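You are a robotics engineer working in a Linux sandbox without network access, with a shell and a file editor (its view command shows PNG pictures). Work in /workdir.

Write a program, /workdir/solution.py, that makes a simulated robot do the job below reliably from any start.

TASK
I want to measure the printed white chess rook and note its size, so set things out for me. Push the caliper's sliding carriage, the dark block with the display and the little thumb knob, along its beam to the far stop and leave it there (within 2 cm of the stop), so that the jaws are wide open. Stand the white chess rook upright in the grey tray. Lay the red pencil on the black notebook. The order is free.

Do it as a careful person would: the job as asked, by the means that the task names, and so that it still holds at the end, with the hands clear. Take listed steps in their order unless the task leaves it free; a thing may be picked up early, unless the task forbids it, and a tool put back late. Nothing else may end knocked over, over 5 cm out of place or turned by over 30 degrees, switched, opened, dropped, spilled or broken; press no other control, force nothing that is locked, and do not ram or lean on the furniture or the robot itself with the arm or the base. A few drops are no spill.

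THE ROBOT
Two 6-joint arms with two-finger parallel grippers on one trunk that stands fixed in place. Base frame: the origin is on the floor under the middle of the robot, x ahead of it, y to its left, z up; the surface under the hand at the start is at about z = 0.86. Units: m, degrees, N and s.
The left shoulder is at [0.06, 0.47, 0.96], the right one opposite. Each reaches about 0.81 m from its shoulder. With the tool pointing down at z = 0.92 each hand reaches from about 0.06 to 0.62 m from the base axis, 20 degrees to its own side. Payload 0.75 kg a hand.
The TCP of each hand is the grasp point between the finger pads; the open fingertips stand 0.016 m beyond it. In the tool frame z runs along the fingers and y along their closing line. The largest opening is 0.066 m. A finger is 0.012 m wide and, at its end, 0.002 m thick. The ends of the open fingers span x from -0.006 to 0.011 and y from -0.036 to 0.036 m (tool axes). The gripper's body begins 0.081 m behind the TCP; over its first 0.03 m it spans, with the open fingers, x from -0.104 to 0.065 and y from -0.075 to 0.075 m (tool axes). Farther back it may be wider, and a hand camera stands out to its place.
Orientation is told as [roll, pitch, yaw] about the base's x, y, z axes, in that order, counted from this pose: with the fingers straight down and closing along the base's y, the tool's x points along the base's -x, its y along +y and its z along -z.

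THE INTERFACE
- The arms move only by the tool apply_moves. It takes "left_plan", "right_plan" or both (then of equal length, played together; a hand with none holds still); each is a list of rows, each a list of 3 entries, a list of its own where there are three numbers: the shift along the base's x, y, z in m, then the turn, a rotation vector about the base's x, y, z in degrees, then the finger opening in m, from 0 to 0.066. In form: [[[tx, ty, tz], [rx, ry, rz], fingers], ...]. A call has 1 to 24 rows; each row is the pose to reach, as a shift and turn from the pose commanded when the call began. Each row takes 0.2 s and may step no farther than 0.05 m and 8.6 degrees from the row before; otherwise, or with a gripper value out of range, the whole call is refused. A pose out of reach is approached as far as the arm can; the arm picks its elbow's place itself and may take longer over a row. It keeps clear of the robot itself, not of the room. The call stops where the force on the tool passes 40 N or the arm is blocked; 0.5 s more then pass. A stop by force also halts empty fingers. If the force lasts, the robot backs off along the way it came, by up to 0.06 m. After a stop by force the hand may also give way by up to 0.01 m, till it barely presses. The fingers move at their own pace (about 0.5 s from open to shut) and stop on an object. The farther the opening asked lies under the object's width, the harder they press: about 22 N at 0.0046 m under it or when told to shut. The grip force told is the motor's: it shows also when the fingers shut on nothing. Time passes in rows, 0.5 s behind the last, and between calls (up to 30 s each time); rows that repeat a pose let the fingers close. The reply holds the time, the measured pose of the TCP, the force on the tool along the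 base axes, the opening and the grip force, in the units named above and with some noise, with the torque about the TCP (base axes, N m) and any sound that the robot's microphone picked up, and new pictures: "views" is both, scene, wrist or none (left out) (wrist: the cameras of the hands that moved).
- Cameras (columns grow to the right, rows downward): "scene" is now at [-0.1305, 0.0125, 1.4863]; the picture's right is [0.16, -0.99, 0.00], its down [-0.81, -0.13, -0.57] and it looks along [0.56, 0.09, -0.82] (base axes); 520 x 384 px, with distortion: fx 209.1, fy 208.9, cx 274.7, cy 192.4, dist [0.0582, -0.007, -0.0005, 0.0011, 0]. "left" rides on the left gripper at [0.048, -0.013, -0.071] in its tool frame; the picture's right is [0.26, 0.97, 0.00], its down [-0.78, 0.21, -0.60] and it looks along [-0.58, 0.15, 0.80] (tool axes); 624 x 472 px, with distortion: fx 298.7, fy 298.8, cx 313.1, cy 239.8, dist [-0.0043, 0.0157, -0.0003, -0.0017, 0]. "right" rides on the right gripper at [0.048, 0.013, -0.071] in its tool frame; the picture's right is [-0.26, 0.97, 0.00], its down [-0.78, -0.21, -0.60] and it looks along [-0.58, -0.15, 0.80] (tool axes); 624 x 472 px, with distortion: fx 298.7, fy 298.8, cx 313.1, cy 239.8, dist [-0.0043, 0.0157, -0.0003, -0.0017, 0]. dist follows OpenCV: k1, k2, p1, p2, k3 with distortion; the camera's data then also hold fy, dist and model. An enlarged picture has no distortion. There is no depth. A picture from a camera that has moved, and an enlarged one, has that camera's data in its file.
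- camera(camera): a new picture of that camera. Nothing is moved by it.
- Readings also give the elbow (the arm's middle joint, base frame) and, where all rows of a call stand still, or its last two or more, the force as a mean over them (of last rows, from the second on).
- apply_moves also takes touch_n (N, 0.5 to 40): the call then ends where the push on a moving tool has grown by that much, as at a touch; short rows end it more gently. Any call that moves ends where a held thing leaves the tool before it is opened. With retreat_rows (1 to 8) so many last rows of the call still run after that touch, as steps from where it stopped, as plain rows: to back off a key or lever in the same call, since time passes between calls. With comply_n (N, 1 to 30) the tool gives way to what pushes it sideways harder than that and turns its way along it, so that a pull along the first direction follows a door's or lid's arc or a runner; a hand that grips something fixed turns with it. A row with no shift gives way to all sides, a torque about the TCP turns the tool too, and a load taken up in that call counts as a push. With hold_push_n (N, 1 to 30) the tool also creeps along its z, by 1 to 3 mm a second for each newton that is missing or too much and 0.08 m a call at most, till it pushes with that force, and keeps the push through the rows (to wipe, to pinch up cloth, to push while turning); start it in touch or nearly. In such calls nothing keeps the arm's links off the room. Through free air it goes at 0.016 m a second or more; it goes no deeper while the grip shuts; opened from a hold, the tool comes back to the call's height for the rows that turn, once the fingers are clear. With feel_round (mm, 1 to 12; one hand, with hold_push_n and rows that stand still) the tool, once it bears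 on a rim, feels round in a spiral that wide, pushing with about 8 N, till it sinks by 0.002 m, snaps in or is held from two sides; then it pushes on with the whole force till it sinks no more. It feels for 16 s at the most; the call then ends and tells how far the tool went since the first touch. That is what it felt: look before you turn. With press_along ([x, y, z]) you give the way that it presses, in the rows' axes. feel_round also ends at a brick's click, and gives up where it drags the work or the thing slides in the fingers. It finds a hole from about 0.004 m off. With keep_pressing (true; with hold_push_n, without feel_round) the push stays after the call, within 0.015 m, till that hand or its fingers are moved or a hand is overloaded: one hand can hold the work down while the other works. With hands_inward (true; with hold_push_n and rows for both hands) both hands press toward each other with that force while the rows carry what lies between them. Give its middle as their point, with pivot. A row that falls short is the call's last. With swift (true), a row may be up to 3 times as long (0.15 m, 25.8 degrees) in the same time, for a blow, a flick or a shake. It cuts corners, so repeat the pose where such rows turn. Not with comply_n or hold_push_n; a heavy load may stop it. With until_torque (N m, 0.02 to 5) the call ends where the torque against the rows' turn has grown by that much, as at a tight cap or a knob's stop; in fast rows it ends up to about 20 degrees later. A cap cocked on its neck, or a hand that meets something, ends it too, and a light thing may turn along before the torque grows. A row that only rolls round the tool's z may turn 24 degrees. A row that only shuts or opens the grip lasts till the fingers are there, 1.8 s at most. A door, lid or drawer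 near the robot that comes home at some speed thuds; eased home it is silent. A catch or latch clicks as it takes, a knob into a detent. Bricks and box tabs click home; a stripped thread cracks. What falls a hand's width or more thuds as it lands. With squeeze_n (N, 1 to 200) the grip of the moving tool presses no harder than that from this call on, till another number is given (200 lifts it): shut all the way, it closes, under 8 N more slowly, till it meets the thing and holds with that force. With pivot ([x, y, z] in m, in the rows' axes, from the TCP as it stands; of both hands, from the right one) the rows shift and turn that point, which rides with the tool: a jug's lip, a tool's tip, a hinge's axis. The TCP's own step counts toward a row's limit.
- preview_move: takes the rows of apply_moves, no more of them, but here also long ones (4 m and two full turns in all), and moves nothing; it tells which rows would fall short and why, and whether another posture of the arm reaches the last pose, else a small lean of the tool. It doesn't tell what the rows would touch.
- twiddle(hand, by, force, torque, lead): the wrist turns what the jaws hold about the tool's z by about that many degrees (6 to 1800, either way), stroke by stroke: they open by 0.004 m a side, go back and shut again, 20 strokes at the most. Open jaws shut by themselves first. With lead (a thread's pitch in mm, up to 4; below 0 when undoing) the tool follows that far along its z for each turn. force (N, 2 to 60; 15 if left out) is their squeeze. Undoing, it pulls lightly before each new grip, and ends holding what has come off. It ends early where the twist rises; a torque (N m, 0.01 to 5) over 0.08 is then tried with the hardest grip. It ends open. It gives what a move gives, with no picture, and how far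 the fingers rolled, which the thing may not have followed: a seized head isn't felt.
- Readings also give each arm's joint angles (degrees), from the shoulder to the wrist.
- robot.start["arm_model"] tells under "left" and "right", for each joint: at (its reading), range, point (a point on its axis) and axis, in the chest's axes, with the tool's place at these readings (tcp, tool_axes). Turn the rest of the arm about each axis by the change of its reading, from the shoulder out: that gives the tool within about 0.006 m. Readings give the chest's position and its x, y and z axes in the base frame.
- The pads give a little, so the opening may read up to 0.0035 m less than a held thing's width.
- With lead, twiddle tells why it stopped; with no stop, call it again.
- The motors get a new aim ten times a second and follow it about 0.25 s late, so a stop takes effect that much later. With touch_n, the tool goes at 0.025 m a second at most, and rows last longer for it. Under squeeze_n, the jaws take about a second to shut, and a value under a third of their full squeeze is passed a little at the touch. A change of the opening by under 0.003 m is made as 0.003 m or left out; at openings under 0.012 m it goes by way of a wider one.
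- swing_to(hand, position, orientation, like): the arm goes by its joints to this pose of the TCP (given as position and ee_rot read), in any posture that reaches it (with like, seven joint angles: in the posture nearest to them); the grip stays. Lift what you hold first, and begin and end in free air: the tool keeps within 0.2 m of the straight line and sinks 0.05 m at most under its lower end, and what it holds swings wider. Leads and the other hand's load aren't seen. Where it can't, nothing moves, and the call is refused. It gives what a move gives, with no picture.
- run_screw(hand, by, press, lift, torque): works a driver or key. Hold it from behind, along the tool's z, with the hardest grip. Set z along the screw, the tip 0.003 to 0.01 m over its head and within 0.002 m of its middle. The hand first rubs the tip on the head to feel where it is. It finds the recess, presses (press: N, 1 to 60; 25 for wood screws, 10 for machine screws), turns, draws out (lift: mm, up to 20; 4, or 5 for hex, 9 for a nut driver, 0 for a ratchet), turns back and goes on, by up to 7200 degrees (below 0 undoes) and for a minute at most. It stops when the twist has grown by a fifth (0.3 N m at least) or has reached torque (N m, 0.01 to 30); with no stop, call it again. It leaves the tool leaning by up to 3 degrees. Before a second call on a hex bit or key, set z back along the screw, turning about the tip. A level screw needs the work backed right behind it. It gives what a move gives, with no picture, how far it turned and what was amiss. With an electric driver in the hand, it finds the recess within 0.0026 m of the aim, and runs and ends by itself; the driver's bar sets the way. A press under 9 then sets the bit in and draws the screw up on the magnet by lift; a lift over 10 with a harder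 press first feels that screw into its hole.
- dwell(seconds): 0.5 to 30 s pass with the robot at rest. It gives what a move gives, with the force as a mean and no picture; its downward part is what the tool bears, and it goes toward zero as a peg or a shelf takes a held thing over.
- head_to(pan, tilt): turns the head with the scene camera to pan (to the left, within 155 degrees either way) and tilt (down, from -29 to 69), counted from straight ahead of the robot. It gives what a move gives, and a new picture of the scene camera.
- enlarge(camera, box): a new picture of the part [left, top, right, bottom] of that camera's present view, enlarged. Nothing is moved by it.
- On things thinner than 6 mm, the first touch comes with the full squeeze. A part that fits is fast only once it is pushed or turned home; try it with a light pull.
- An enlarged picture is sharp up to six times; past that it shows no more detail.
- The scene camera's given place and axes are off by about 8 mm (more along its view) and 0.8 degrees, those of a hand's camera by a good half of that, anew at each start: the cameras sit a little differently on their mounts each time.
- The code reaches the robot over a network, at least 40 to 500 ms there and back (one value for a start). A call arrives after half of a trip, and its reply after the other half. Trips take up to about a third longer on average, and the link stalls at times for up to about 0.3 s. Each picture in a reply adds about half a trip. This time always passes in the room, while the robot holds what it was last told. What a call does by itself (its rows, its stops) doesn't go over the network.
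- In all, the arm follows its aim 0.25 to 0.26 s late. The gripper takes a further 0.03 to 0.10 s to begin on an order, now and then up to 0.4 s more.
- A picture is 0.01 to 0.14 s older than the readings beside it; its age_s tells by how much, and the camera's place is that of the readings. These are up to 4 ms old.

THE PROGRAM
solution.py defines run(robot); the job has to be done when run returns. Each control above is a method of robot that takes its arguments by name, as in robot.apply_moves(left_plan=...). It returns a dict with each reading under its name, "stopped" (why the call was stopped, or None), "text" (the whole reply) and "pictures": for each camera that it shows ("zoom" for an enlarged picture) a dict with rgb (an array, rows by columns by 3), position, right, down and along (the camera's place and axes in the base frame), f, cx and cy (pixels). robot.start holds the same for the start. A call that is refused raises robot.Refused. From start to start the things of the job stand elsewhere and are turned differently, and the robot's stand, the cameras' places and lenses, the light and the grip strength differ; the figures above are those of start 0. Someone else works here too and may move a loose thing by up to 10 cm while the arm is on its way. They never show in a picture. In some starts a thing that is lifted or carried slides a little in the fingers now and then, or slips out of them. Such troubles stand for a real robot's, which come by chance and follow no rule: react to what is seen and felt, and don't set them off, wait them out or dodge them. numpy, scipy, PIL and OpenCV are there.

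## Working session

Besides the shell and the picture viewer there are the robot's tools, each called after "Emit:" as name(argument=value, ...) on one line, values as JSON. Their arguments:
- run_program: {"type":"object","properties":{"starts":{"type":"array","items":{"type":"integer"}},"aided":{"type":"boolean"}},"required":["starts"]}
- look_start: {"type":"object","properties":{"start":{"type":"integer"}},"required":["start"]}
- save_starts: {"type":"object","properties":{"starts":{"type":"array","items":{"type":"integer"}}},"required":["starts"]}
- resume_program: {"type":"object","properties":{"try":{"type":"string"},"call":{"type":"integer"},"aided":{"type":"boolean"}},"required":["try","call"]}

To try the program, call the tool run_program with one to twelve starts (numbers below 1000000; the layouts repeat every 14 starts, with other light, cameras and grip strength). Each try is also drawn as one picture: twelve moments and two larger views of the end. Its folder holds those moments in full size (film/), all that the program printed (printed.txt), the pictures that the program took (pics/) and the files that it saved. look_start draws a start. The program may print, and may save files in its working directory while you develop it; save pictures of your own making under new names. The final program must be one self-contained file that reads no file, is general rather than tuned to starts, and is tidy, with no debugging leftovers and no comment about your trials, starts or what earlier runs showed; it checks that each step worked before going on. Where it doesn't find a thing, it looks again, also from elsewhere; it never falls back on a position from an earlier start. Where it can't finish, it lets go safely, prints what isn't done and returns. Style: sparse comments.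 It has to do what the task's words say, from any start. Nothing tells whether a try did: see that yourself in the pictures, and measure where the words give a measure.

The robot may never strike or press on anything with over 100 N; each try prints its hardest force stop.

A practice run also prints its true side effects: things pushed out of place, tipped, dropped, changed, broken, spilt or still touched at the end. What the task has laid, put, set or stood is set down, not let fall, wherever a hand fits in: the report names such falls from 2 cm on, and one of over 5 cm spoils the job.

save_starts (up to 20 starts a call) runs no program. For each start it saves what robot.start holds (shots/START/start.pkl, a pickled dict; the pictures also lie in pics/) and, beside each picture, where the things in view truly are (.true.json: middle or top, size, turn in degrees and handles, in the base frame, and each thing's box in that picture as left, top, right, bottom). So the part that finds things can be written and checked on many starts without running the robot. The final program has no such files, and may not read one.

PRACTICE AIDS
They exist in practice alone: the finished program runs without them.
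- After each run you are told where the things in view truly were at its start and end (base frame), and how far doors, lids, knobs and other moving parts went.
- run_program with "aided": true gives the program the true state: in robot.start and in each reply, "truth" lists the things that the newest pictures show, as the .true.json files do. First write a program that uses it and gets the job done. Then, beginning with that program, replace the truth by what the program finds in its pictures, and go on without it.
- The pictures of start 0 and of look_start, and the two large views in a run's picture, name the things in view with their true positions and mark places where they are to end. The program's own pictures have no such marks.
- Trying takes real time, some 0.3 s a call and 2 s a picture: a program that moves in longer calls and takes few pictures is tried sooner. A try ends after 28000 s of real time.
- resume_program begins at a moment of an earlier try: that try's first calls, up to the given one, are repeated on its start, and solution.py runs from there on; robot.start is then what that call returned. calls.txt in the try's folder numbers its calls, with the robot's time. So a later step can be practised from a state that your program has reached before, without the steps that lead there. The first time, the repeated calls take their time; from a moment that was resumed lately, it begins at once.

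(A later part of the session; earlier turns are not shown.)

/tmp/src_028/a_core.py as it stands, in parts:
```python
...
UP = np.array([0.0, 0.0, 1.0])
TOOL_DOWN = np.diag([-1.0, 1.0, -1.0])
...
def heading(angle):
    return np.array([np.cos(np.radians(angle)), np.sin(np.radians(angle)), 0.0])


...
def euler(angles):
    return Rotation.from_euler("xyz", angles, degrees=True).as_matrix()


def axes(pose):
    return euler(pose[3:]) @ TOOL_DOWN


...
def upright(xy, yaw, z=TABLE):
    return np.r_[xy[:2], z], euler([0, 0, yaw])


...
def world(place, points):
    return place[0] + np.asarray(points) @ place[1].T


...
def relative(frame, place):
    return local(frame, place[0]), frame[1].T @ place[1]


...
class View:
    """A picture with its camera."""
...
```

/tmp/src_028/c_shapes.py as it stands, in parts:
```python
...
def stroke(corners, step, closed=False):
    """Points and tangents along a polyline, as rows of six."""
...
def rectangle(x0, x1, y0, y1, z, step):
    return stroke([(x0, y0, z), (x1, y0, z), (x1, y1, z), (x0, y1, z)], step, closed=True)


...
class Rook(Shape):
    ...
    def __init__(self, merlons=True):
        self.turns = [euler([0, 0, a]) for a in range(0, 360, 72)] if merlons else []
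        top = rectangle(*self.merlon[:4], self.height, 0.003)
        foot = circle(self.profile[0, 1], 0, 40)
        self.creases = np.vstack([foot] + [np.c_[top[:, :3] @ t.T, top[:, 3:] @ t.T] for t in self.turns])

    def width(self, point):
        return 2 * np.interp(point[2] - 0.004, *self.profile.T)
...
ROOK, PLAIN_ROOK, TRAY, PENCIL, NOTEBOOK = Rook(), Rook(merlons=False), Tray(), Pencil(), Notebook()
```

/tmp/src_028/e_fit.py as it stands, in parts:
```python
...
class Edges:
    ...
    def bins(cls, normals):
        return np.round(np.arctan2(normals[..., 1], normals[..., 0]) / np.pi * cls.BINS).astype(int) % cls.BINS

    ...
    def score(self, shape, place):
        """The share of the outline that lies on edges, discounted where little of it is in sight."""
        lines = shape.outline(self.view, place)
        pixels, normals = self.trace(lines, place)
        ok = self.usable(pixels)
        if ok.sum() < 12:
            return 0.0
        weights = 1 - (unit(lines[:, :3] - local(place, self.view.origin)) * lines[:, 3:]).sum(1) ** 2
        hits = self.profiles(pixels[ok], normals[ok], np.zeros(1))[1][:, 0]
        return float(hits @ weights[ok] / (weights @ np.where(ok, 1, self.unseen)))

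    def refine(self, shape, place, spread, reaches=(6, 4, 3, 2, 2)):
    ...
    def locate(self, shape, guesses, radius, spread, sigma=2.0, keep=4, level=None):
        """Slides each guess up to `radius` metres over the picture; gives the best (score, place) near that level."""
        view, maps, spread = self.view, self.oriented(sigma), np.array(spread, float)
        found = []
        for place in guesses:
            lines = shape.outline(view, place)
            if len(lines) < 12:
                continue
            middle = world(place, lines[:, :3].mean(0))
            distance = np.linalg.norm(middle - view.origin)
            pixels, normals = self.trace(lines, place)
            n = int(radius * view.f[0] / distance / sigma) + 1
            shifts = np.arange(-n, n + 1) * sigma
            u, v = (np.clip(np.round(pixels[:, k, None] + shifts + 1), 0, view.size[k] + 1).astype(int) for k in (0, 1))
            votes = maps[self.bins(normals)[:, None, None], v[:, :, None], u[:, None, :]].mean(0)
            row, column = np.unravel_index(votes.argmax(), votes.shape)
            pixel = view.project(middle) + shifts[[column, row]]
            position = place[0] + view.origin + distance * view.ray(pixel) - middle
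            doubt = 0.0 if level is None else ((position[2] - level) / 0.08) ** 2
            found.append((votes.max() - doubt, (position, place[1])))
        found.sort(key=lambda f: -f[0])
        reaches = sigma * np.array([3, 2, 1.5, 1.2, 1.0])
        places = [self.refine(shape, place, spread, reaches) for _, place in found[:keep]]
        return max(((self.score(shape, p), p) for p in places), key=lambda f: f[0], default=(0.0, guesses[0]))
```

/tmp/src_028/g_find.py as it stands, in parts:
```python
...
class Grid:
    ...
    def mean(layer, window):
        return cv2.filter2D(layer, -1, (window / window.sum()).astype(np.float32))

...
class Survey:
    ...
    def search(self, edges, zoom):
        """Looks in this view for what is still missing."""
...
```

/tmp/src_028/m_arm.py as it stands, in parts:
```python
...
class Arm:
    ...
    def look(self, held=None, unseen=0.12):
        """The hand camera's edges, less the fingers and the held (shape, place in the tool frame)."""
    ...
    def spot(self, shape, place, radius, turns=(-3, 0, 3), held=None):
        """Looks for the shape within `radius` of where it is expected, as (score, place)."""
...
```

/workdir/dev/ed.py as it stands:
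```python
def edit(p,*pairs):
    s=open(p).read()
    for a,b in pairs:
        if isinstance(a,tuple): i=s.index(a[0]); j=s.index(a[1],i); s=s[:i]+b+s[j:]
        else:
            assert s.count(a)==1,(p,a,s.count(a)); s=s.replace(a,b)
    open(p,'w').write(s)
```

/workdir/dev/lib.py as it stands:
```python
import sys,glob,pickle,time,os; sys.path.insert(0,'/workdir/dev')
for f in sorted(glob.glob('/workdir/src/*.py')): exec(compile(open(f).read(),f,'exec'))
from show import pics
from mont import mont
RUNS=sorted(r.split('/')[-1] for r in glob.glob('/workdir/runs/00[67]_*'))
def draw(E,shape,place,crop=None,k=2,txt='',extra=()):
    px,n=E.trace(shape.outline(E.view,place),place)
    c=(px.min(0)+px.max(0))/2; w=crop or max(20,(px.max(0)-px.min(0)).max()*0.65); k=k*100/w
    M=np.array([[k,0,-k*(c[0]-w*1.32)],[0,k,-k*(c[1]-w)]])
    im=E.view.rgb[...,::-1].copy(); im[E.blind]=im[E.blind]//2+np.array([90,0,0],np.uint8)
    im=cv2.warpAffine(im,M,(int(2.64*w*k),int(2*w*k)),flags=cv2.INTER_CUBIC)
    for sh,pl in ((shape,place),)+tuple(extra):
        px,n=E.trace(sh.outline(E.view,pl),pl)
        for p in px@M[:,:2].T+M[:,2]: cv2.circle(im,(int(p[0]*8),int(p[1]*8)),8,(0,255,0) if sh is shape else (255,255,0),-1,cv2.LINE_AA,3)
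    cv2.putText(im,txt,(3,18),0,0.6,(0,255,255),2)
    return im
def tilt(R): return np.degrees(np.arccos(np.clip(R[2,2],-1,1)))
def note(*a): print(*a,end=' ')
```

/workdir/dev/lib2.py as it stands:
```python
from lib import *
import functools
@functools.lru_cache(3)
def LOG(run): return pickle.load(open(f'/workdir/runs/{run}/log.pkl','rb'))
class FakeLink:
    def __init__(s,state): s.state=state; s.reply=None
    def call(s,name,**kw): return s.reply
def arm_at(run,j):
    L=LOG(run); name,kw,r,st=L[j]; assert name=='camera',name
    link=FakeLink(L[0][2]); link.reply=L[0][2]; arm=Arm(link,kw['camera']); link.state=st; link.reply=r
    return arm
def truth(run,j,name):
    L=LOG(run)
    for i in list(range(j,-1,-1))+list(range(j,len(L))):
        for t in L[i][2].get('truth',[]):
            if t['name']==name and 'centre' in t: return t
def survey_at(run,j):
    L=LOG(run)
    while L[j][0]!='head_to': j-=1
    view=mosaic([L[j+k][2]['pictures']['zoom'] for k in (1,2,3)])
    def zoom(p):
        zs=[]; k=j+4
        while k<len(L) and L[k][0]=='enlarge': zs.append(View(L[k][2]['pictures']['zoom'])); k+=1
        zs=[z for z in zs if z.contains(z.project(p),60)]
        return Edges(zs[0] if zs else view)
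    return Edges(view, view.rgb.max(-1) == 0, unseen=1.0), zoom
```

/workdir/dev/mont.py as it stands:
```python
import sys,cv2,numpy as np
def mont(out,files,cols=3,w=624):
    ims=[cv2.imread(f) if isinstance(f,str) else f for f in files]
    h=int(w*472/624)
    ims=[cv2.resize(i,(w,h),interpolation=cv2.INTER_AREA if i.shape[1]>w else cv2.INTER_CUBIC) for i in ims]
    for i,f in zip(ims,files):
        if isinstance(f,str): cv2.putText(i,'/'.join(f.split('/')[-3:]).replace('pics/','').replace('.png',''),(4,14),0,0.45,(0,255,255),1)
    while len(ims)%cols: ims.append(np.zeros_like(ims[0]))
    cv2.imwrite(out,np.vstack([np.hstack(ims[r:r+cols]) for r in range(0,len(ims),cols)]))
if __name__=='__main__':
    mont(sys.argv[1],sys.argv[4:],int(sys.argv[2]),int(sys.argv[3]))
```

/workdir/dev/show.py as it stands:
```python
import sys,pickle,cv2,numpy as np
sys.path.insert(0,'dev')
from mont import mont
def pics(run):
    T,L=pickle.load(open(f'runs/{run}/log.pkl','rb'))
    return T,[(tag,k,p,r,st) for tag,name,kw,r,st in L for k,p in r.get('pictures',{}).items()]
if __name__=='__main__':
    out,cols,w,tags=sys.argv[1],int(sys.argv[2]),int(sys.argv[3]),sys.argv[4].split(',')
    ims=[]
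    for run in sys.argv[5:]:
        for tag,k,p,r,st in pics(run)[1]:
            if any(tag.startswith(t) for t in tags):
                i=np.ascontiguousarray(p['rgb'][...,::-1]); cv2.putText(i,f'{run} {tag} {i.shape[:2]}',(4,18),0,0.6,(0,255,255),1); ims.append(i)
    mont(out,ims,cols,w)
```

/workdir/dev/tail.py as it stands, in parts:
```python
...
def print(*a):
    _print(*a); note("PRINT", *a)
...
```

Emit:
save_starts(starts=[1000,1001,1002,1003,1004,1005,1006,1007,1008,1009,1010,1011,1012,1013,1014,1015,1016,1017,1018,1019])

```text
shots/1000: start.pkl, pics/000_scene.true.json, pics/000_right.true.json, pics/000_left.true.json
shots/1001: start.pkl, pics/000_scene.true.json, pics/000_right.true.json, pics/000_left.true.json
shots/1002: start.pkl, pics/000_scene.true.json, pics/000_right.true.json, pics/000_left.true.json
shots/1003: start.pkl, pics/000_scene.true.json, pics/000_right.true.json, pics/000_left.true.json
shots/1004: start.pkl, pics/000_scene.true.json, pics/000_right.true.json, pics/000_left.true.json
shots/1005: start.pkl, pics/000_scene.true.json, pics/000_right.true.json, pics/000_left.true.json
shots/1006: start.pkl, pics/000_scene.true.json, pics/000_right.true.json, pics/000_left.true.json
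shots/1007: start.pkl, pics/000_scene.true.json, pics/000_right.true.json, pics/000_left.true.json
shots/1008: start.pkl, pics/000_scene.true.json, pics/000_right.true.json, pics/000_left.true.json
shots/1009: start.pkl, pics/000_scene.true.json, pics/000_right.true.json, pics/000_left.true.json
shots/1010: start.pkl, pics/000_scene.true.json, pics/000_right.true.json, pics/000_left.true.json
shots/1011: start.pkl, pics/000_scene.true.json, pics/000_right.true.json, pics/000_left.true.json
shots/1012: start.pkl, pics/000_scene.true.json, pics/000_right.true.json, pics/000_left.true.json
shots/1013: start.pkl, pics/000_scene.true.json, pics/000_right.true.json, pics/000_left.true.json
shots/1014: start.pkl, pics/000_scene.true.json, pics/000_right.true.json, pics/000_left.true.json
shots/1015: start.pkl, pics/000_scene.true.json, pics/000_right.true.json, pics/000_left.true.json
shots/1016: start.pkl, pics/000_scene.true.json, pics/000_right.true.json, pics/000_left.true.json
shots/1017: start.pkl, pics/000_scene.true.json, pics/000_right.true.json, pics/000_left.true.json
shots/1018: start.pkl, pics/000_scene.true.json, pics/000_right.true.json, pics/000_left.true.json
shots/1019: start.pkl, pics/000_scene.true.json, pics/000_right.true.json, pics/000_left.true.json
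```

```bash
cd /workdir; cat > dev/cams.py <<'E'
import glob,cv2,numpy as np,re,sys
rows=[]; seen=set()
for d in glob.glob('shots/*/pics')+glob.glob('runs/*/pics'):
    s=int(re.search(r'(\d+)/pics',d).group(1))
    if s in seen: continue
    for c in ('left','right','scene'):
        f=glob.glob(f'{d}/000_{c}.png')
        if not f: break
        im=cv2.imread(f[0]).astype(np.float32); g=im.mean(-1)
        b,gr,r=np.moveaxis(im,-1,0)
        top=im[:150] if c!='scene' else im[120:200,130:420]
        w=top.reshape(-1,3); w=w[w.mean(1)>=np.percentile(w.mean(1),60)]
        med=np.median(w,0)
        hp=np.abs(g-cv2.GaussianBlur(g,(0,0),1.5)); noise=np.percentile(hp,40)
        g1,g3=[np.hypot(*np.gradient(cv2.GaussianBlur(g,(0,0),k))) for k in (0.5,3)]
        sharp=np.percentile(g1,99.3)/np.percentile(g3,99.3)
        rows.append((s,c,med.mean(),np.log(med[2]/med[0]),np.log(med[2]/med[1]),noise,sharp,f[0]))
    seen.add(s)
print(len(seen))
for kind in ('hand','scene'):
    R=[r for r in rows if (r[1]=='scene')==(kind=='scene')]
    for k,n in enumerate(('light','r/b','r/g','noise','sharp')):
        R.sort(key=lambda r:r[2+k]); f=lambda r:f'{r[0]}{r[1][0]}:{r[2+k]:.2f}'
        print(kind,n,*map(f,R[:5]),'| med %.2f |'%R[len(R)//2][2+k],*map(f,R[-5:]))
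E
python3 dev/cams.py
```

```text
145
hand light 20r:136.33 1011l:137.33 44l:139.00 40l:141.00 51r:143.33 | med 177.33 | 61r:210.67 1006l:217.67 59r:235.33 117r:253.33 145l:255.00
hand r/b 145l:0.00 117r:0.02 59r:0.26 99l:0.30 1001r:0.32 | med 0.52 | 146r:0.64 116r:0.66 39l:0.67 29l:0.67 1009r:0.67
hand r/g 145l:0.00 117r:0.00 59r:0.00 99l:0.04 1001r:0.08 | med 0.19 | 55l:0.24 136l:0.24 39l:0.25 0l:0.26 116r:0.27
hand noise 1l:0.43 73l:0.45 24l:0.45 48l:0.45 69l:0.46 | med 0.75 | 71l:1.38 105l:1.38 110r:1.40 114l:1.43 2l:1.46
hand sharp 24r:2.22 58r:2.24 125l:2.26 127l:2.26 108l:2.30 | med 2.91 | 4l:3.61 23l:3.69 60l:3.83 16l:3.89 43l:3.96
scene light 44s:98.00 142s:108.67 69s:110.67 71s:113.00 125s:113.33 | med 169.33 | 114s:200.33 61s:200.33 1008s:201.33 85s:205.33 5s:205.67
scene r/b 50s:0.12 1006s:0.14 112s:0.14 18s:0.15 30s:0.16 | med 0.43 | 118s:0.52 1015s:0.53 12s:0.54 1011s:0.54 2s:0.54
scene r/g 50s:0.02 112s:0.03 1006s:0.05 16s:0.05 18s:0.06 | med 0.17 | 11s:0.22 64s:0.23 15s:0.23 2s:0.23 1015s:0.24
scene noise 4s:0.68 34s:0.68 6s:0.68 146s:0.70 20s:0.70 | med 1.18 | 108s:2.00 126s:2.02 131s:2.02 1002s:2.06 102s:2.11
scene sharp 101s:2.92 118s:2.96 113s:3.11 127s:3.12 15s:3.12 | med 3.48 | 30s:4.05 82s:4.12 53s:4.12 1018s:4.13 44s:4.24
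```

```bash
cd /workdir && python3 - <<'E'
import sys,cv2,glob
sys.path.insert(0,'dev')
from mont import mont
L=[glob.glob(p)[0] for p in ['runs/031_start145/pics/000_left.png','runs/031_start145/pics/000_right.png','runs/031_start145/pics/000_scene.png','runs/025_start117/pics/000_right.png','runs/025_start117/pics/01*_right.png','runs/*_start59/pics/000_right.png']]
ims=[]
for n in L:
    im=cv2.imread(n); im=cv2.resize(im,(624,472)); cv2.putText(im,n[9:],(4,24),0,0.8,(255,0,0),2); ims.append(im)
mont('v/a.png',ims,3,440)
im=cv2.imread('runs/031_start145/pics/067_left.png')
import numpy as np
print(im[60:70,380:390,0]); print(im[60:120,330:420].reshape(-1,3).mean(0),im[60:120,330:420].reshape(-1,3).std(0))
ims=[]
for n in ['067','070','073','104','106','109']:
    im=cv2.imread(f'runs/031_start145/pics/{n}_left.png')[100:240,220:380].astype(np.float32)
    im=cv2.GaussianBlur(im,(0,0),0.8)
    im=255-np.log1p(np.maximum(254-im,0)/6)/np.log1p(254/6)*255*1.3
    ims.append(cv2.resize(np.clip(im,0,255).astype(np.uint8),None,fx=3,fy=3,interpolation=cv2.INTER_CUBIC))
mont('v/b.png',ims,3,400)
E
```

```text
[[255 251 254 250 252 255 255 255 254 254]
 [252 254 255 253 255 255 254 255 255 255]
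 [255 255 255 254 255 255 253 253 254 255]
 [254 255 255 255 255 255 255 255 252 254]
 [255 255 252 254 255 255 255 255 253 253]
 [254 254 253 255 255 255 255 255 255 254]
 [255 254 255 253 255 255 255 255 255 255]
 [255 255 255 252 255 255 255 255 255 255]
 [255 255 254 252 253 254 255 255 253 253]
 [254 255 254 255 255 255 255 255 252 253]]
[254.10944444 254.13740741 254.17796296] [1.40609245 1.30625587 1.28826452]
```

View /workdir/v/a.png

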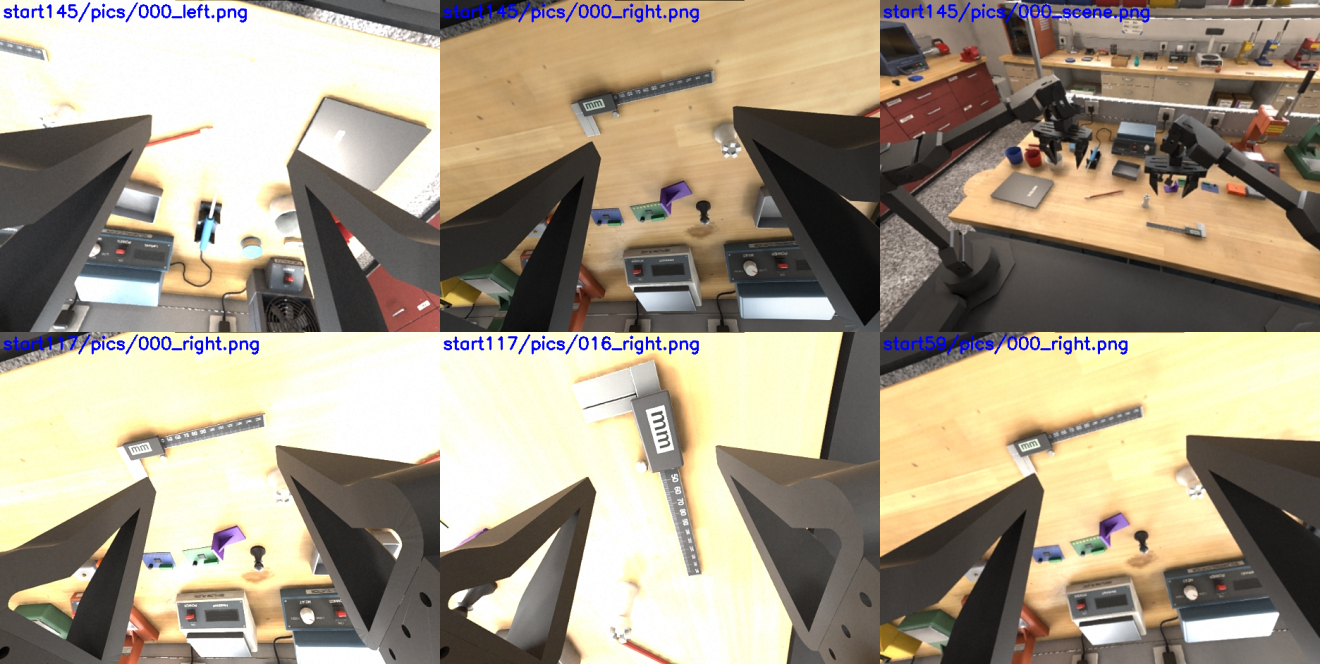

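View /workdir/v/b.png

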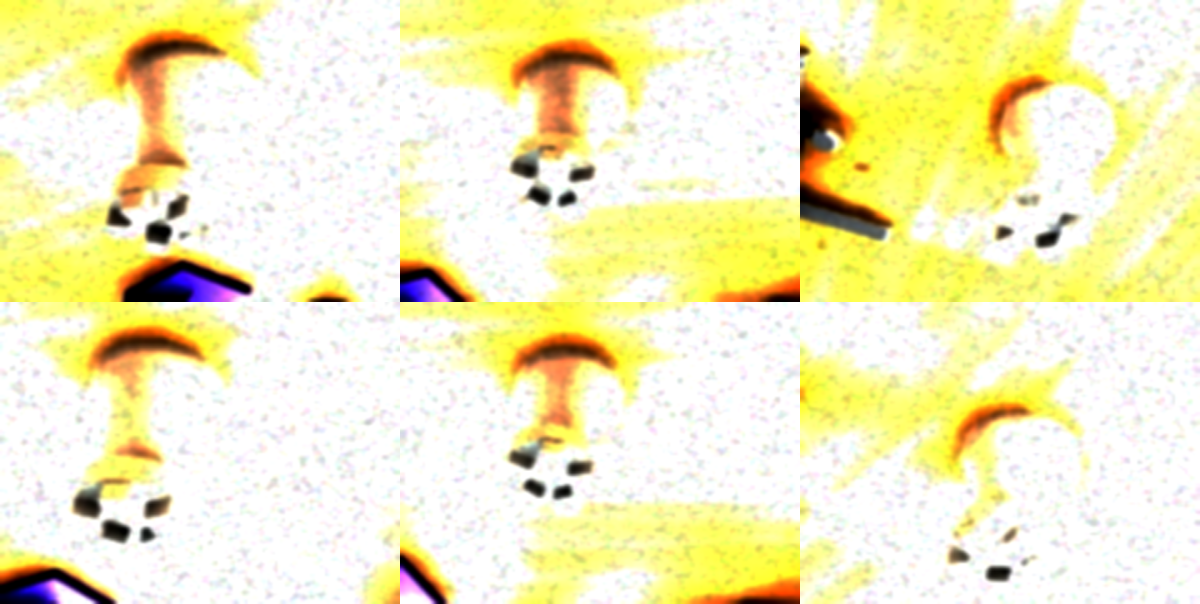

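```bash
cd /workdir && cat dev/tail.py; cat dev/rep.py; cat dev/ed.py; ls runs/*/log.pkl | sed 's/runs.//;s/.log.pkl//' | tr '\n' ' '; grep -n "note(" src/*.py | cut -c1-170; nproc
```

```text
import pickle as _pickle
_LOG, _NOTES = [], []
def note(*a): _NOTES.append(f"[{len(_LOG)}] " + " ".join(str(x) for x in a))
_call = Link.call
def _logged(self, name, **kw):
    r = _call(self, name, **kw)
    _LOG.append((name, kw, r, self.state if r is not self.state else None))
    return r
Link.call = _logged
_print = print
def print(*a):
    _print(*a); note("PRINT", *a)
def run(robot):
    _LOG.append(("start", {}, robot.start, None))
    try:
        Job(robot).run()
    finally:
        open("notes.txt", "w").write("\n".join(_NOTES) + "\n")
        _pickle.dump(_LOG, open("log.pkl", "wb"))
import sys,re,glob,pickle,numpy as np
for d in sorted([p[:-8] for p in glob.glob(f'runs/{sys.argv[1]}*/log.pkl')],key=lambda d:int(d.split('start')[1])):
    L=pickle.load(open(d+'/log.pkl','rb')); N=[re.sub(r'\s+',' ',l.strip()) for l in open(d+'/notes.txt')]
    if len(sys.argv)>2:
        print(d,';'.join(l for l in N if re.search(sys.argv[2],l)).replace('. ',' ').replace('.]',']').replace('[ ','['))
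        continue
    def low(pat): 
        v=[float(m.group(1)) for l in N for m in [re.search(pat+r' ([0-9.]+)',l)] if m]; return min(v) if v else None
    print(d[5:],len(L),'min',{k:low(p) for k,p in dict(r='spot Rook',t='spot Tray',n='spot Notebook',p='] pencil',c='] caliper').items()},[l.replace('PRINT Looking again: ','') for l in N if 'PRINT' in l])
def edit(p,*pairs):
    s=open(p).read()
    for a,b in pairs:
        if isinstance(a,tuple): i=s.index(a[0]); j=s.index(a[1],i); s=s[:i]+b+s[j:]
        else:
            assert s.count(a)==1,(p,a,s.count(a)); s=s.replace(a,b)
    open(p,'w').write(s)
003_start0 004_start0 005_start0 006_start2 006_start8 007_start14 007_start15 007_start17 007_start18 007_start19 007_start20 007_start21 007_start23 007_start24 007_start25 007_start26 007_start27 008_start0 009_start1 009_start13 009_start2 009_start6 009_start8 010_start13 010_start2 010_start3 010_start4 010_start5 010_start8 011_start2 011_start29 011_start31 011_start33 011_start34 011_start35 011_start37 011_start38 011_start39 011_start40 012_start3 012_start5 012_start6 013_start2 014_start16 014_start30 014_start41 014_start42 014_start43 014_start45 014_start46 014_start50 015_start44 015_start47 015_start51 016_start48 016_start49 016_start52 017_start53 017_start54 017_start55 017_start57 017_start59 017_start60 018_start53 018_start54 018_start57 018_start60 018_start61 018_start62 019_start58 019_start63 019_start64 019_start65 019_start69 019_start76 021_start109 023_start70 023_start71 023_start72 023_start73 023_start78 023_start81 024_start57 024_start61 024_start82 024_start83 026_start114 026_start85 026_start92 027_start97 027_start99 src/g_find.py:108:    note("end", round(drops.max(), 2), round(along[16 + drops.argmax()] - way * PENCIL.paint[0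], 3))
src/g_find.py:135:    note("held", round(score, 2), ((found[0] - place[0]) * 1000).round(), round(np.degrees(np.arccos(found[1][2, 2]))))
src/g_find.py:203:            note(type(shape).__name__[0], round(rim, 2), round(score, 2))
src/g_find.py:213:        note("Caliper", [(round(f[0], 2), round(f[1], 2)) for f in fits[:3]])
src/g_find.py:219:        note("Pencil", round(score, 2))
src/g_find.py:233:            note("Rook", round(score, 2))
src/g_find.py:251:                note("Fallen", tilt, round(fill, 2), round(score, 2), xy.round(3))
src/m_arm.py:68:        note("spot", type(shape).__name__, round(score, 2), ((found[0] - place[0]) * 1000).round())
src/m_arm.py:115:        note("grip", self.read("grip_width"), self.read("grip_force"))
src/m_arm.py:141:            note("touch", force + stalls, round((self.pose[2] - lowest) * 1000, 1), self.read("ft_force")[2])
src/n_plan.py:99:    note("move", [round(o[0], 1) for o in options[:1]], round(min(o[0] for o in options), 1))
src/n_plan.py:156:            note("righting", round(total, 1))
src/p_job.py:129:            note("caliper", round(score, 2), round(caliper.slid, 4), ((found[0] - place[0]) * 1000).round())
src/p_job.py:179:        note("plan", side, take[4:].round(), put[5].round(), round(lift, 3))
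src/p_job.py:206:        note("plan", side, grip, side_grip(rook, *grip).round(2).tolist(), end.round(2).tolist())
src/p_job.py:257:        note("release", arm.read("grip_width"))
src/p_job.py:275:        note("plan", side, hold, flip, turn, round(lift, 3))
src/p_job.py:282:            note("pencil", round(score, 2), ((found[0] - pencil[0]) * 1000).round())
2
```

```bash
cd /workdir && cat dev/collect.py | head -50; cat dev/hide.py; cat dev/end.py; cat dev/trk.py
```

```text
import pickle
LOG=[]
class Link:
    def __init__(s,robot): s.robot=robot; s.state=robot.start; s.tag=''
    def call(s,name,**kw):
        r=getattr(s.robot,name)(**kw)
        if 'left_position' in r: s.state=r
        LOG.append((s.tag,name,kw,r,s.state if r is not s.state else None))
        return r
def run(robot):
    L=Link(robot); A={s:Arm(L,s) for s in SHOULDER}
    LOG.append(('start','',{},robot.start,None))
    T={t['name']:t for t in robot.start['truth'] if 'centre' in t}
    def snap(a,tag):
        L.tag=tag; L.call('camera',camera=a.side); L.tag=''
    try:
        for s,a in A.items(): a.move(shifted(a.pose,[0,0,0.05]),PARK[s])
        L.tag='scene'; r=L.call('head_to',pan=6,tilt=45); v=View(r['pictures']['scene'])
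        T.update({t['name']:t for t in r['truth'] if 'centre' in t})
        for y0,y1 in((-0.45,-0.06),(-0.12,0.28),(0.2,0.66)):
            u=v.project([[x,y,z] for x in(0.16,0.74) for y in(y0,y1) for z in (0.86,0.9)])
            L.tag='survey'; r=L.call('enlarge',camera='scene',box=[int(k) for k in np.r_[u.min(0),u.max(0)]])
            T.update({t['name']:t for t in r['truth'] if 'centre' in t})
        for n in('chess rook','parts tray'):
            u=v.project(T[n]['centre']); w=v.f[0]*0.17
            L.tag='zoom '+n; L.call('enlarge',camera='scene',box=[int(k) for k in np.r_[u-[w,.74*w],u+[w,.74*w]]])
        L.tag=''
        rook=np.array(T['chess rook']['centre']); rook[2]=0.898
        tray=np.array(T['parts tray']['centre']); tray[2]=0.902
        best=[]
        for s in A:
            for pitch in range(0,-55,-5):
                c=0; ps=[]
                for X in(rook,tray):
                    o=[np.r_[X,0,pitch,bearing(X-SHOULDER[s])+d] for d in range(-60,61,10)]
                    k=[max(strain(s,p),strain(s,shifted(p,0.05*UP))) for p in o]
                    c+=min(k); ps.append(o[int(np.argmin(k))])
                best.append((c+(pitch/30)**2,s,ps))
        c,s,(pk,pl)=min(best,key=lambda b:b[0]); a=A[s]
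        back=lambda p,d,u: shifted(p,-d*axes(p)[:,2]+u*UP)
        a.move(back(pk,0.09,0.06),back(pk,0.09,0)); a.settle(back(pk,0.09,0)); snap(a,'rook far')
        a.settle(back(pk,0.04,0.008)); snap(a,'rook near')
        a.move(back(pk,0.09,0.03),back(pl,0.13,-0.01)); a.settle(back(pl,0.13,-0.01)); snap(a,'tray far')
        a.opening=0.024; a.settle(back(pl,0,0.04)); snap(a,'tray near')
        a.opening=WIDE; a.move(shifted(back(pl,0.1,0.1),0),PARK[s])
        a=A['right']; c=np.array(T['caliper slider']['centre'])
        a.move(np.r_[c+0.2*UP,0,0,90],np.r_[c+0.11*UP,0,0,90]); a.settle(np.r_[c+0.11*UP,0,0,90]); snap(a,'cal far')
        a.settle(np.r_[c+0.045*UP,0,0,90]); snap(a,'cal near')


_init = Survey.__init__
_count = itertools.count()
def _hidden_init(self, edges, zoom):
    _init(self, edges, zoom)
    k = next(_count)
    self.was = dict(notebook=self.notebook, tray=self.tray, caliper=self.caliper, pencil=self.pencil, rook=self.rook)
    for n in [("caliper",), ("rook", "tray"), ("pencil", "notebook"), ("rook", "pencil", "caliper", "tray", "notebook"), ()][min(k, 4)]:
        setattr(self, n, None)
Survey.__init__ = _hidden_init
_survey = Job.survey
def _told(self):
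    b = _survey(self)
    note("SURVEY", {n: None if getattr(b, n) is None else (None if w is None else ((getattr(b, n)[0] - w[0]) * 1000).round().astype(int).tolist()) for n, w in b.was.items()}, b.slid)
    return b
Job.survey = _told
Job.TRIES = 3
import sys,glob,re; sys.path.insert(0,'/workdir/dev')
from lib2 import *
# final placement errors from the last truth of aided runs
for d in sorted(sum(([p[:-8] for p in glob.glob(f'runs/{a}*/log.pkl')] for a in sys.argv[1:]),[]),key=lambda d:int(d.split('start')[1])):
    run=d[5:]; L=LOG(run); j=len(L)-1; T={n:truth(run,j,n) for n in('chess rook','parts tray','pencil','notebook')}
    def rel(a,b): return (local(upright(T[b]['centre'],T[b]['yaw']),np.array(T[a]['centre']))[:2]*1000).round().astype(int)
    N=[re.sub(r'\s+',' ',l.strip()) for l in open(d+'/notes.txt')]
    def low(pat): 
        v=[float(m.group(1)) for l in N for m in [re.search(pat+r' ([0-9.]+)',l)] if m]; return min(v) if v else None
    print(run[4:],len(L),'rook',rel('chess rook','parts tray'),T['chess rook']['tilt'],'pen',rel('pencil','notebook'),[low(p) for p in('spot Rook','spot Tray','spot Notebook','] pencil','] caliper')],[l.replace('PRINT ','').replace('Looking again: ','') for l in N if 'PRINT' in l and 'All done' not in l])
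from lib2 import *
# trk.py run [a-b]: changes in the true places of rook and tray
run=sys.argv[1]; L=LOG(run); last={}
for j,(name,kw,r,st) in enumerate(L):
    for t in r.get('truth',[]):
        if t['name'] in sys.argv[2].split(',') and 'centre' in t:
            v=np.r_[np.array(t['centre'])*1000,t['tilt'],t['yaw']].round()
            if t['name'] not in last or np.abs(v-last[t['name']])[:4].max()>2.5: print(j,t['name'],v.astype(int).tolist(),end='; '); last[t['name']]=v
print()
```

```bash
cd /workdir && cat dev/lib2.py; sed -n 1,60p src/e_fit.py | head -30; python3 - <<'E'
import cv2,numpy as np
for f,pts in (('runs/031_start145/pics/000_left.png',[(60,260),(570,330),(470,170)]),('runs/031_start145/pics/000_right.png',[(60,330),(560,200)]),('runs/030_start131/pics/000_left.png',[(60,260),(570,330),(470,170)])):
    im=cv2.blur(cv2.imread(f),(7,7)); print([im[y,x].tolist() for x,y in pts])
a=cv2.imread('runs/031_start145/pics/067_left.png'); b=cv2.imread('runs/030_start131/pics/070_left.png')
for im in a,b: print(np.percentile(im[300:].reshape(-1,3),[10,25,50],axis=0).tolist())
E
```

```text
from lib import *
import functools
@functools.lru_cache(3)
def LOG(run): return pickle.load(open(f'/workdir/runs/{run}/log.pkl','rb'))
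class FakeLink:
    def __init__(s,state): s.state=state; s.reply=None
    def call(s,name,**kw): return s.reply
def arm_at(run,j):
    L=LOG(run); name,kw,r,st=L[j]; assert name=='camera',name
    link=FakeLink(L[0][2]); link.reply=L[0][2]; arm=Arm(link,kw['camera']); link.state=st; link.reply=r
    return arm
def truth(run,j,name):
    L=LOG(run)
    for i in list(range(j,-1,-1))+list(range(j,len(L))):
        for t in L[i][2].get('truth',[]):
            if t['name']==name and 'centre' in t: return t
def survey_at(run,j):
    L=LOG(run)
    while L[j][0]!='head_to': j-=1
    view=mosaic([L[j+k][2]['pictures']['zoom'] for k in (1,2,3)])
    def zoom(p):
        zs=[]; k=j+4
        while k<len(L) and L[k][0]=='enlarge': zs.append(View(L[k][2]['pictures']['zoom'])); k+=1
        zs=[z for z in zs if z.contains(z.project(p),60)]
        return Edges(zs[0] if zs else view)
    return Edges(view, view.rgb.max(-1) == 0, unseen=1.0), zoom


# ---------------------------------------------------------------- fitting shapes to pictures

class Edges:
    """Oriented colour edges of a view; `blind` marks pixels that tell nothing."""
    BINS = 12

    def __init__(self, view, blind=None, unseen=0.12):
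        self.view, self.unseen = view, unseen
        self.blind = np.zeros(view.rgb.shape[:2], bool) if blind is None else blind
        r, g, b = np.moveaxis(view.rgb.astype(np.float32), -1, 0)
        self.colour = np.dstack([(r + g + b) / 3, 0.9 * (r - b), 0.9 * (r - g)])
        self.level = cv2.GaussianBlur(self.colour[..., 0], (0, 0), 5) + 30
        self.fine = self.tensor(1.0)
        self.cache = {}

    def tensor(self, sigma):
        smooth = cv2.GaussianBlur(self.colour, (0, 0), sigma)
        gx, gy = (cv2.Sobel(smooth, cv2.CV_32F, *d) / (8 * self.level[..., None]) for d in ((1, 0), (0, 1)))
        return np.dstack([(gx * gx).sum(-1), (gx * gy).sum(-1), (gy * gy).sum(-1)])

    @staticmethod
    def response(tensor, normals, floor):
        """How strongly an edge runs across the normal: its energy, and a score from 0 to 1."""
        nx, ny = normals[..., 0], normals[..., 1]
        across = tensor[..., 0] * nx * nx + 2 * tensor[..., 1] * nx * ny + tensor[..., 2] * ny * ny
        total = tensor[..., 0] + tensor[..., 2]
        return across, np.maximum(4 * across - 3 * total, 0) / (total + floor ** 2)

[[71, 74, 78], [70, 75, 83], [202, 207, 212]]
[[37, 40, 42], [27, 33, 39]]
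[[28, 32, 37], [32, 37, 41], [74, 82, 88]]
[[38.0, 44.0, 49.0], [55.0, 61.0, 68.0], [138.0, 149.0, 156.0]]
[[13.0, 20.0, 26.0], [21.0, 26.0, 31.0], [62.0, 72.0, 79.0]]
```

```bash
cd /workdir && cat > dev/t40.py <<'E'
from lib2 import *
import re
# data set of hand pictures of the standing rook, with the fit in the untouched picture
out=[]
for d in sorted(glob.glob('/workdir/runs/01[4-79]_*/log.pkl')+glob.glob('/workdir/runs/02[367]_*/log.pkl')):
    run=d.split('/')[-2]; L=LOG(run); k=0
    for l in open(d[:-7]+'notes.txt'):
        m=re.match(r'\[(\d+)\] spot Rook ([0-9.]+)',l)
        if not m or float(m.group(2))<0.6 or k>2: continue
        j=int(m.group(1))-1; t=truth(run,j,'chess rook')
        if L[j][0]!='camera' or t['tilt']>5: continue
        arm=arm_at(run,j); g=upright(t['centre'],0)
        s,ref=arm.spot(ROOK,g,0.04,range(0,72,9))
        if s>0.62:
            e=arm.look(unseen=0.6)
            out.append(dict(run=run,j=j,k=k,side=arm.side,lens=arm.lens,state={n:v for n,v in arm.link.state.items() if n.startswith(arm.side)},pic=L[j][2]['pictures'][arm.side],ref=ref,score=s)); k+=1
pickle.dump(out,open('/tmp/rookset.pkl','wb')); print(len(out),np.percentile([o['score'] for o in out],[0,10,50]))
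E
cd dev && time python3 t40.py
```

```text
spot Rook 0.79 [-2.  5.  4.] spot Rook 0.6 [ 6. 14.  2.] spot Rook 0.74 [-4.  4.  3.] spot Rook 0.61 [ 5. 13.  3.] spot Rook 0.82 [-2. -1.  2.] spot Rook 0.81 [-3. -0.  1.] spot Rook 0.77 [-3.  1. -0.] spot Rook 0.84 [-1. -5.  3.] spot Rook 0.83 [-1. -6.  5.] spot Rook 0.84 [-3. -6.  4.] spot Rook 0.82 [ 5.  3. -6.] spot Rook 0.82 [ 4. -1. -5.] spot Rook 0.77 [ 3. -1. -5.] spot Rook 0.76 [-0.  1. -5.] spot Rook 0.81 [ 3.  0. -5.] spot Rook 0.85 [ 3.  1. -4.] spot Rook 0.76 [ 5.  2. -2.] spot Rook 0.8 [ 4.  2. -3.] spot Rook 0.82 [ 4.  2. -3.] spot Rook 0.7 [ 1. -5. -5.] spot Rook 0.73 [ -0. -11.  -7.] spot Rook 0.74 [  1. -11.  -6.] spot Rook 0.83 [-3.  4.  4.] spot Rook 0.69 [ 3. 15. -2.] spot Rook 0.57 [ 5. 16.  3.] spot Rook 0.77 [-3. -3.  4.] spot Rook 0.77 [-3. -6.  4.] spot Rook 0.77 [-5. -6.  4.] spot Rook 0.83 [0. 6. 3.] spot Rook 0.82 [5. 9. 3.] spot Rook 0.79 [ 6. 10.  3.] spot Rook 0.76 [-1.  1.  4.] spot Rook 0.83 [-3. -0.  3.] spot Rook 0.84 [-2.  1.  3.] spot Rook 0.75 [ 0.  7. -1.] spot Rook 0.81 [ 0.  6. -1.] spot Rook 0.74 [ 1.  6. -1.] spot Rook 0.82 [-1. -9.  6.] spot Rook 0.87 [-3. -9.  4.] spot Rook 0.82 [-6. -9.  4.] spot Rook 0.64 [ 0.  3. -1.] spot Rook 0.68 [ 0.  4. -1.] spot Rook 0.74 [ 0.  4. -0.] spot Rook 0.77 [-1. -2.  2.] spot Rook 0.77 [-0. -2.  1.] spot Rook 0.74 [-4. -4.  0.] spot Rook 0.8 [-3. -1.  2.] spot Rook 0.76 [-3. -0.  1.] spot Rook 0.74 [-3.  1.  1.] spot Rook 0.78 [-1.  3. -1.] spot Rook 0.81 [-2.  1. -2.] spot Rook 0.74 [-2.  0. -3.] spot Rook 0.76 [-3. -3.  5.] spot Rook 0.76 [-2.  3.  1.] spot Rook 0.8 [-2.  2.  2.] spot Rook 0.79 [ 1. -1.  1.] spot Rook 0.77 [-1.  1.  1.] spot Rook 0.78 [-2.  1.  1.] spot Rook 0.63 [-2.  6.  2.] spot Rook 0.66 [ 3. 10.  4.] spot Rook 0.72 [ 4. 11.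  4.] spot Rook 0.73 [ 0.  7. -1.] spot Rook 0.79 [ 0.  7. -1.] spot Rook 0.77 [ 1.  6. -0.] spot Rook 0.75 [-6. -3. -1.] spot Rook 0.77 [-5. -6. -4.] spot Rook 0.72 [-4. -5. -2.] spot Rook 0.81 [-1.  8. -1.] spot Rook 0.79 [ 2. 10. -0.] spot Rook 0.74 [ 4. 11.  1.] spot Rook 0.81 [-2. -0.  1.] spot Rook 0.79 [-2.  1.  1.] spot Rook 0.81 [-3.  1.  0.] spot Rook 0.71 [-3.  1.  1.] spot Rook 0.76 [-4. -0.  1.] spot Rook 0.8 [-3.  2.  1.] spot Rook 0.76 [ 0. -6.  6.] spot Rook 0.83 [ 0. -5.  3.] spot Rook 0.83 [-2. -5.  2.] spot Rook 0.83 [-1.  3. -1.] spot Rook 0.83 [-3.  1. -2.] spot Rook 0.78 [-2.  0. -2.] spot Rook 0.83 [-3.  4.  5.] spot Rook 0.7 [ 6. 13.  3.] spot Rook 0.7 [ 7. 14.  4.] spot Rook 0.79 [-3.  0.  2.] spot Rook 0.75 [-1.  1.  2.] spot Rook 0.82 [-2.  0.  0.] spot Rook 0.74 [-6. -3. -1.] spot Rook 0.8 [-6. -5. -4.] spot Rook 0.73 [-4. -6. -2.] spot Rook 0.73 [ 6. -0. -7.] spot Rook 0.76 [ 7.  1. -6.] spot Rook 0.78 [ 6.  1. -6.] spot Rook 0.78 [ 2. -7. -1.] spot Rook 0.82 [ 0. -4. -1.] spot Rook 0.86 [-0. -3. -1.] spot Rook 0.75 [-1.  1.  1.] spot Rook 0.72 [-3.  5.  4.] spot Rook 0.73 [-5.  5.  3.] spot Rook 0.8 [-6.  1.  1.] spot Rook 0.86 [-4.  0.  1.] spot Rook 0.82 [-3. -1.  1.] spot Rook 0.71 [-3. -5. -1.] spot Rook 0.68 [-0. -6. -1.] spot Rook 0.72 [ 2. -6. -1.] spot Rook 0.74 [5. 3. 2.] spot Rook 0.69 [-5. 11.  8.] spot Rook 0.66 [-4.  9.  6.] 106 [0.63384596 0.70406717 0.77080144]
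real	2m42.356s
user	2m39.124s
sys	0m2.794s
```

```bash
cd /workdir/dev && cat > t41.py <<'E'
from lib2 import *
import lib,json
from multiprocessing import Pool
lib.note=lambda *a:None
D=pickle.load(open('/tmp/rookset.pkl','rb'))
def fake(state,side,lens,pic):
    arm=Arm.__new__(Arm); arm.link=FakeLink(state); arm.link.reply={'pictures':{side:pic}}; arm.side,arm.lens,arm.lens_score=side,lens,1.0
    return arm
def gained(pic,g,rng):
    if g==1: return pic
    im=cv2.GaussianBlur(pic['rgb'].astype(np.float32),(0,0),0.6)*g
    return dict(pic,rgb=np.clip(np.minimum(im,255)+rng.normal(0,2.2,im.shape),0,255).astype(np.uint8))
def one(a):
    i,g,neg=a; o=D[i]; rng=np.random.default_rng(i); arm=fake(o['state'],o['side'],o['lens'],gained(o['pic'],g,rng)); ref=o['ref']
    off=heading(rng.uniform(0,360))
    if o['k']==0: guess=upright(ref[0]+(0.13 if neg else 0.012)*off,0,ref[0][2]+rng.normal(0,0.004)); s,p=arm.spot(ROOK,guess,0.07,range(0,72,9))
    else: s,p=arm.spot(ROOK,(ref[0]+(0.06 if neg else 0.005)*off+rng.normal(0,0.002)*UP,euler([0,0,rng.normal(0,4)])@ref[1]),(0.03,0.015)[o['k']-1],range(-12,13,6))
    return s,np.linalg.norm(world(p,ROOK.head)-world(ref,ROOK.head))*1000,o['k']
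def real(n):
    j=json.load(open(f'/workdir/runs/031_start145/pics/{n}_left.json')); j['rgb']=cv2.imread(f'/workdir/runs/031_start145/pics/{n}_left.png')[...,::-1]
    v=View(j); o=next(o for o in D if o['side']=='left'); a0=fake(o['state'],'left',o['lens'],o['pic']); v0=View(o['pic'])
    cam=relative(a0.frame,(v0.origin,v0.axes)); R=v.axes@cam[1].T; p=v.origin-R@cam[0]
    st={'left_position':p,'left_ee_rot':Rotation.from_matrix(R@TOOL_DOWN.T).as_euler('xyz',degrees=True),'left_grip_width':0.066}
    arm=fake(st,'left',cam[0],j); s,pl=arm.spot(ROOK,upright([0.407,-0.031],0),0.07,range(0,72,9))
    return s,((pl[0]-[0.407,-0.031,0.86])*1000).round().astype(int).tolist(),draw(arm.look(),ROOK,pl,txt=f'{n} {s:.2f}')
REAL='067 070 073 104 106 109 165 167 170 182 184 186'.split()
def evaluate(tag,gains=(1,1.6,2.1),step=2):
    with Pool(2) as P:
        R=P.map(real,REAL); print(tag,'real',[(round(r[0],2),r[1]) for r in R]); mont(f'/workdir/v/{tag}.png',[r[2] for r in R],4,330)
        for g in gains:
            r=np.array(P.map(one,[(i,g,False) for i in range(0,len(D),step)])); n=np.array(P.map(one,[(i,g,True) for i in range(0,len(D),step*2)])); n=n[n[:,1]>12]
            f=lambda x,q:np.percentile(x,q).round(2).tolist()
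            print(tag,g,'score',f(r[:,0],[0,10,25,50]),'err',f(r[:,1],[50,75,90,100]),'bad',[(round(a,2),round(b),int(c)) for a,b,c in r if b>6],'neg',f(n[:,0],[50,90,100]),flush=True)
if __name__=='__main__': evaluate(sys.argv[1],eval(sys.argv[2]) if len(sys.argv)>2 else (1,1.6,2.1))
E
export OMP_NUM_THREADS=1 OPENBLAS_NUM_THREADS=1; time python3 t41.py v0
```

```text
v0 real [(np.float64(0.2), [-18, -75, 18]), (np.float64(0.13), [16, -70, 4]), (np.float64(0.2), [-66, -10, 18]), (np.float64(0.24), [19, -79, 26]), (np.float64(0.12), [21, -66, 9]), (np.float64(0.13), [-50, -37, 5]), (np.float64(0.22), [-18, -71, 22]), (np.float64(0.22), [17, -80, 32]), (np.float64(0.33), [-41, -70, 21]), (np.float64(0.39), [6, -1, 0]), (np.float64(0.35), [10, -2, 2]), (np.float64(0.37), [8, 1, 2])]
v0 1 score [0.66, 0.71, 0.74, 0.78] err [0.09, 0.16, 0.29, 1.92] bad [] neg [0.16, 0.45, 0.56]
v0 1.6 score [0.31, 0.57, 0.62, 0.67] err [0.93, 1.46, 2.34, 7.09] bad [(np.float64(0.31), 7, 1)] neg [0.19, 0.36, 0.54]
v0 2.1 score [0.0, 0.24, 0.3, 0.43] err [2.31, 49.36, 75.48, 92.7] bad [(np.float64(0.32), 80, 0), (np.float64(0.24), 72, 0), (np.float64(0.36), 49, 0), (np.float64(0.28), 88, 0), (np.float64(0.33), 76, 0), (np.float64(0.4), 68, 0), (np.float64(0.16), 6, 1), (np.float64(0.16), 91, 0), (np.float64(0.26), 45, 0), (np.float64(0.0), 93, 0), (np.float64(0.24), 22, 1), (np.float64(0.3), 63, 0), (np.float64(0.43), 62, 0), (np.float64(0.39), 61, 0), (np.float64(0.18), 14, 1), (np.float64(0.3), 90, 0), (np.float64(0.0), 56, 0), (np.float64(0.37), 72, 0)] neg [0.25, 0.35, 0.55]
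real	2m16.049s
user	4m12.697s
sys	0m4.746s
```

```bash
cd /workdir && python3 - <<'E'
import sys; sys.path.insert(0,'dev')
from ed import edit
edit('src/e_fit.py',
("""        self.level = cv2.GaussianBlur(self.colour[..., 0], (0, 0), 5) + 30
""","""        headroom = cv2.GaussianBlur(255 - np.min([r, g, b], 0), (0, 0), 1.5)
        self.level = np.minimum(cv2.GaussianBlur(self.colour[..., 0], (0, 0), 5) + 30,
                                PA * cv2.GaussianBlur(headroom, (0, 0), 3) + PB)
        self.telling = np.interp(headroom, (2, PC), (PD, 1)).astype(np.float32)  # low where the picture is burnt out
"""),
("""        return float(hits @ weights[ok] / (weights @ np.where(ok, 1, self.unseen)))
""","""        u, v = np.round(pixels[ok]).astype(int).T
        return float(hits @ weights[ok] / (np.maximum(self.telling[v, u], hits) @ weights[ok] + self.unseen * weights[~ok].sum()))
"""),
("""            votes = maps[self.bins(normals)[:, None, None], v[:, :, None], u[:, None, :]].mean(0)
""","""            at = v[:, :, None], u[:, None, :]
            hits = maps[(self.bins(normals)[:, None, None], *at)]
            votes = hits.mean(0) / np.maximum(telling[at], hits).mean(0)
"""),
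("""        found = []
        for place in guesses:""","""        telling, found = np.pad(self.telling, 1, constant_values=1), []
        for place in guesses:"""),
("class Edges:","import os\nPA, PB, PC, PD, PE = eval(os.environ.get('P', '2.5,70,8,0.2,0'))\nclass Edges:"))
edit('src/c_shapes.py',
("""        top = rectangle(*self.merlon[:4], self.height, 0.003)
""","""        top = rectangle(*self.merlon[:4], self.height, 0.003)
        if eval(__import__('os').environ.get('P', '0,'))[-1]:
            x0, x1, y0, y1, z0, z1 = self.merlon
            top = np.vstack([top, stroke([(x1, y0, z0), (x0, y0, z0), (x0, y1, z0), (x1, y1, z0)], 0.003)] + [stroke([(x, y, z0), (x, y, z1)], 0.003) for x in (x0, x1) for y in (y0, y1)])
"""))
E
cd dev; sed -i 's/(round(r\[0\],2),r\[1\])/(round(float(r[0]),2),*r[1])/; s/(round(a,2),round(b),int(c))/(round(float(a),2),round(b),int(c))/' t41.py
export OMP_NUM_THREADS=1 OPENBLAS_NUM_THREADS=1; time (P=2.5,70,8,0.2,0 python3 t41.py v1 '(2.1,)'; P=2.5,70,8,0.2,1 python3 t41.py v2 '(2.1,)')
```

```text
v1 real [(0.48, -4, 3, 12), (0.52, 10, -2, 5), (0.58, 9, 0, 3), (0.43, 19, -46, 5), (0.46, 12, -2, 1), (0.53, 11, -3, 0), (0.48, -3, 5, 11), (0.46, 8, 1, 0), (0.58, 9, -2, -1), (0.63, 6, -1, -1), (0.68, 9, -1, 5), (0.62, 8, 1, 1)]
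v1 2.1 score [0.39, 0.48, 0.51, 0.62] err [1.77, 3.44, 6.98, 70.46] bad [(0.48, 10, 0), (0.54, 7, 0), (0.49, 7, 0), (0.55, 7, 0), (0.44, 10, 0), (0.48, 70, 0)] neg [0.31, 0.4, 0.55]
v2 real [(0.49, -2, 2, 10), (0.47, 10, -2, 4), (0.5, 9, -1, 2), (0.45, 1, -1, 9), (0.44, 12, -2, 1), (0.52, 12, -6, -3), (0.49, 4, -4, 4), (0.43, -1, 4, 16), (0.49, 9, -2, -1), (0.57, 6, -1, -1), (0.59, 9, -1, 4), (0.54, 8, 0, -1)]
v2 2.1 score [0.37, 0.44, 0.5, 0.59] err [1.45, 2.94, 5.03, 8.71] bad [(0.47, 6, 0), (0.37, 9, 1), (0.53, 7, 0), (0.38, 6, 0)] neg [0.25, 0.32, 0.43]
real	2m9.111s
user	4m4.119s
sys	0m4.601s
```

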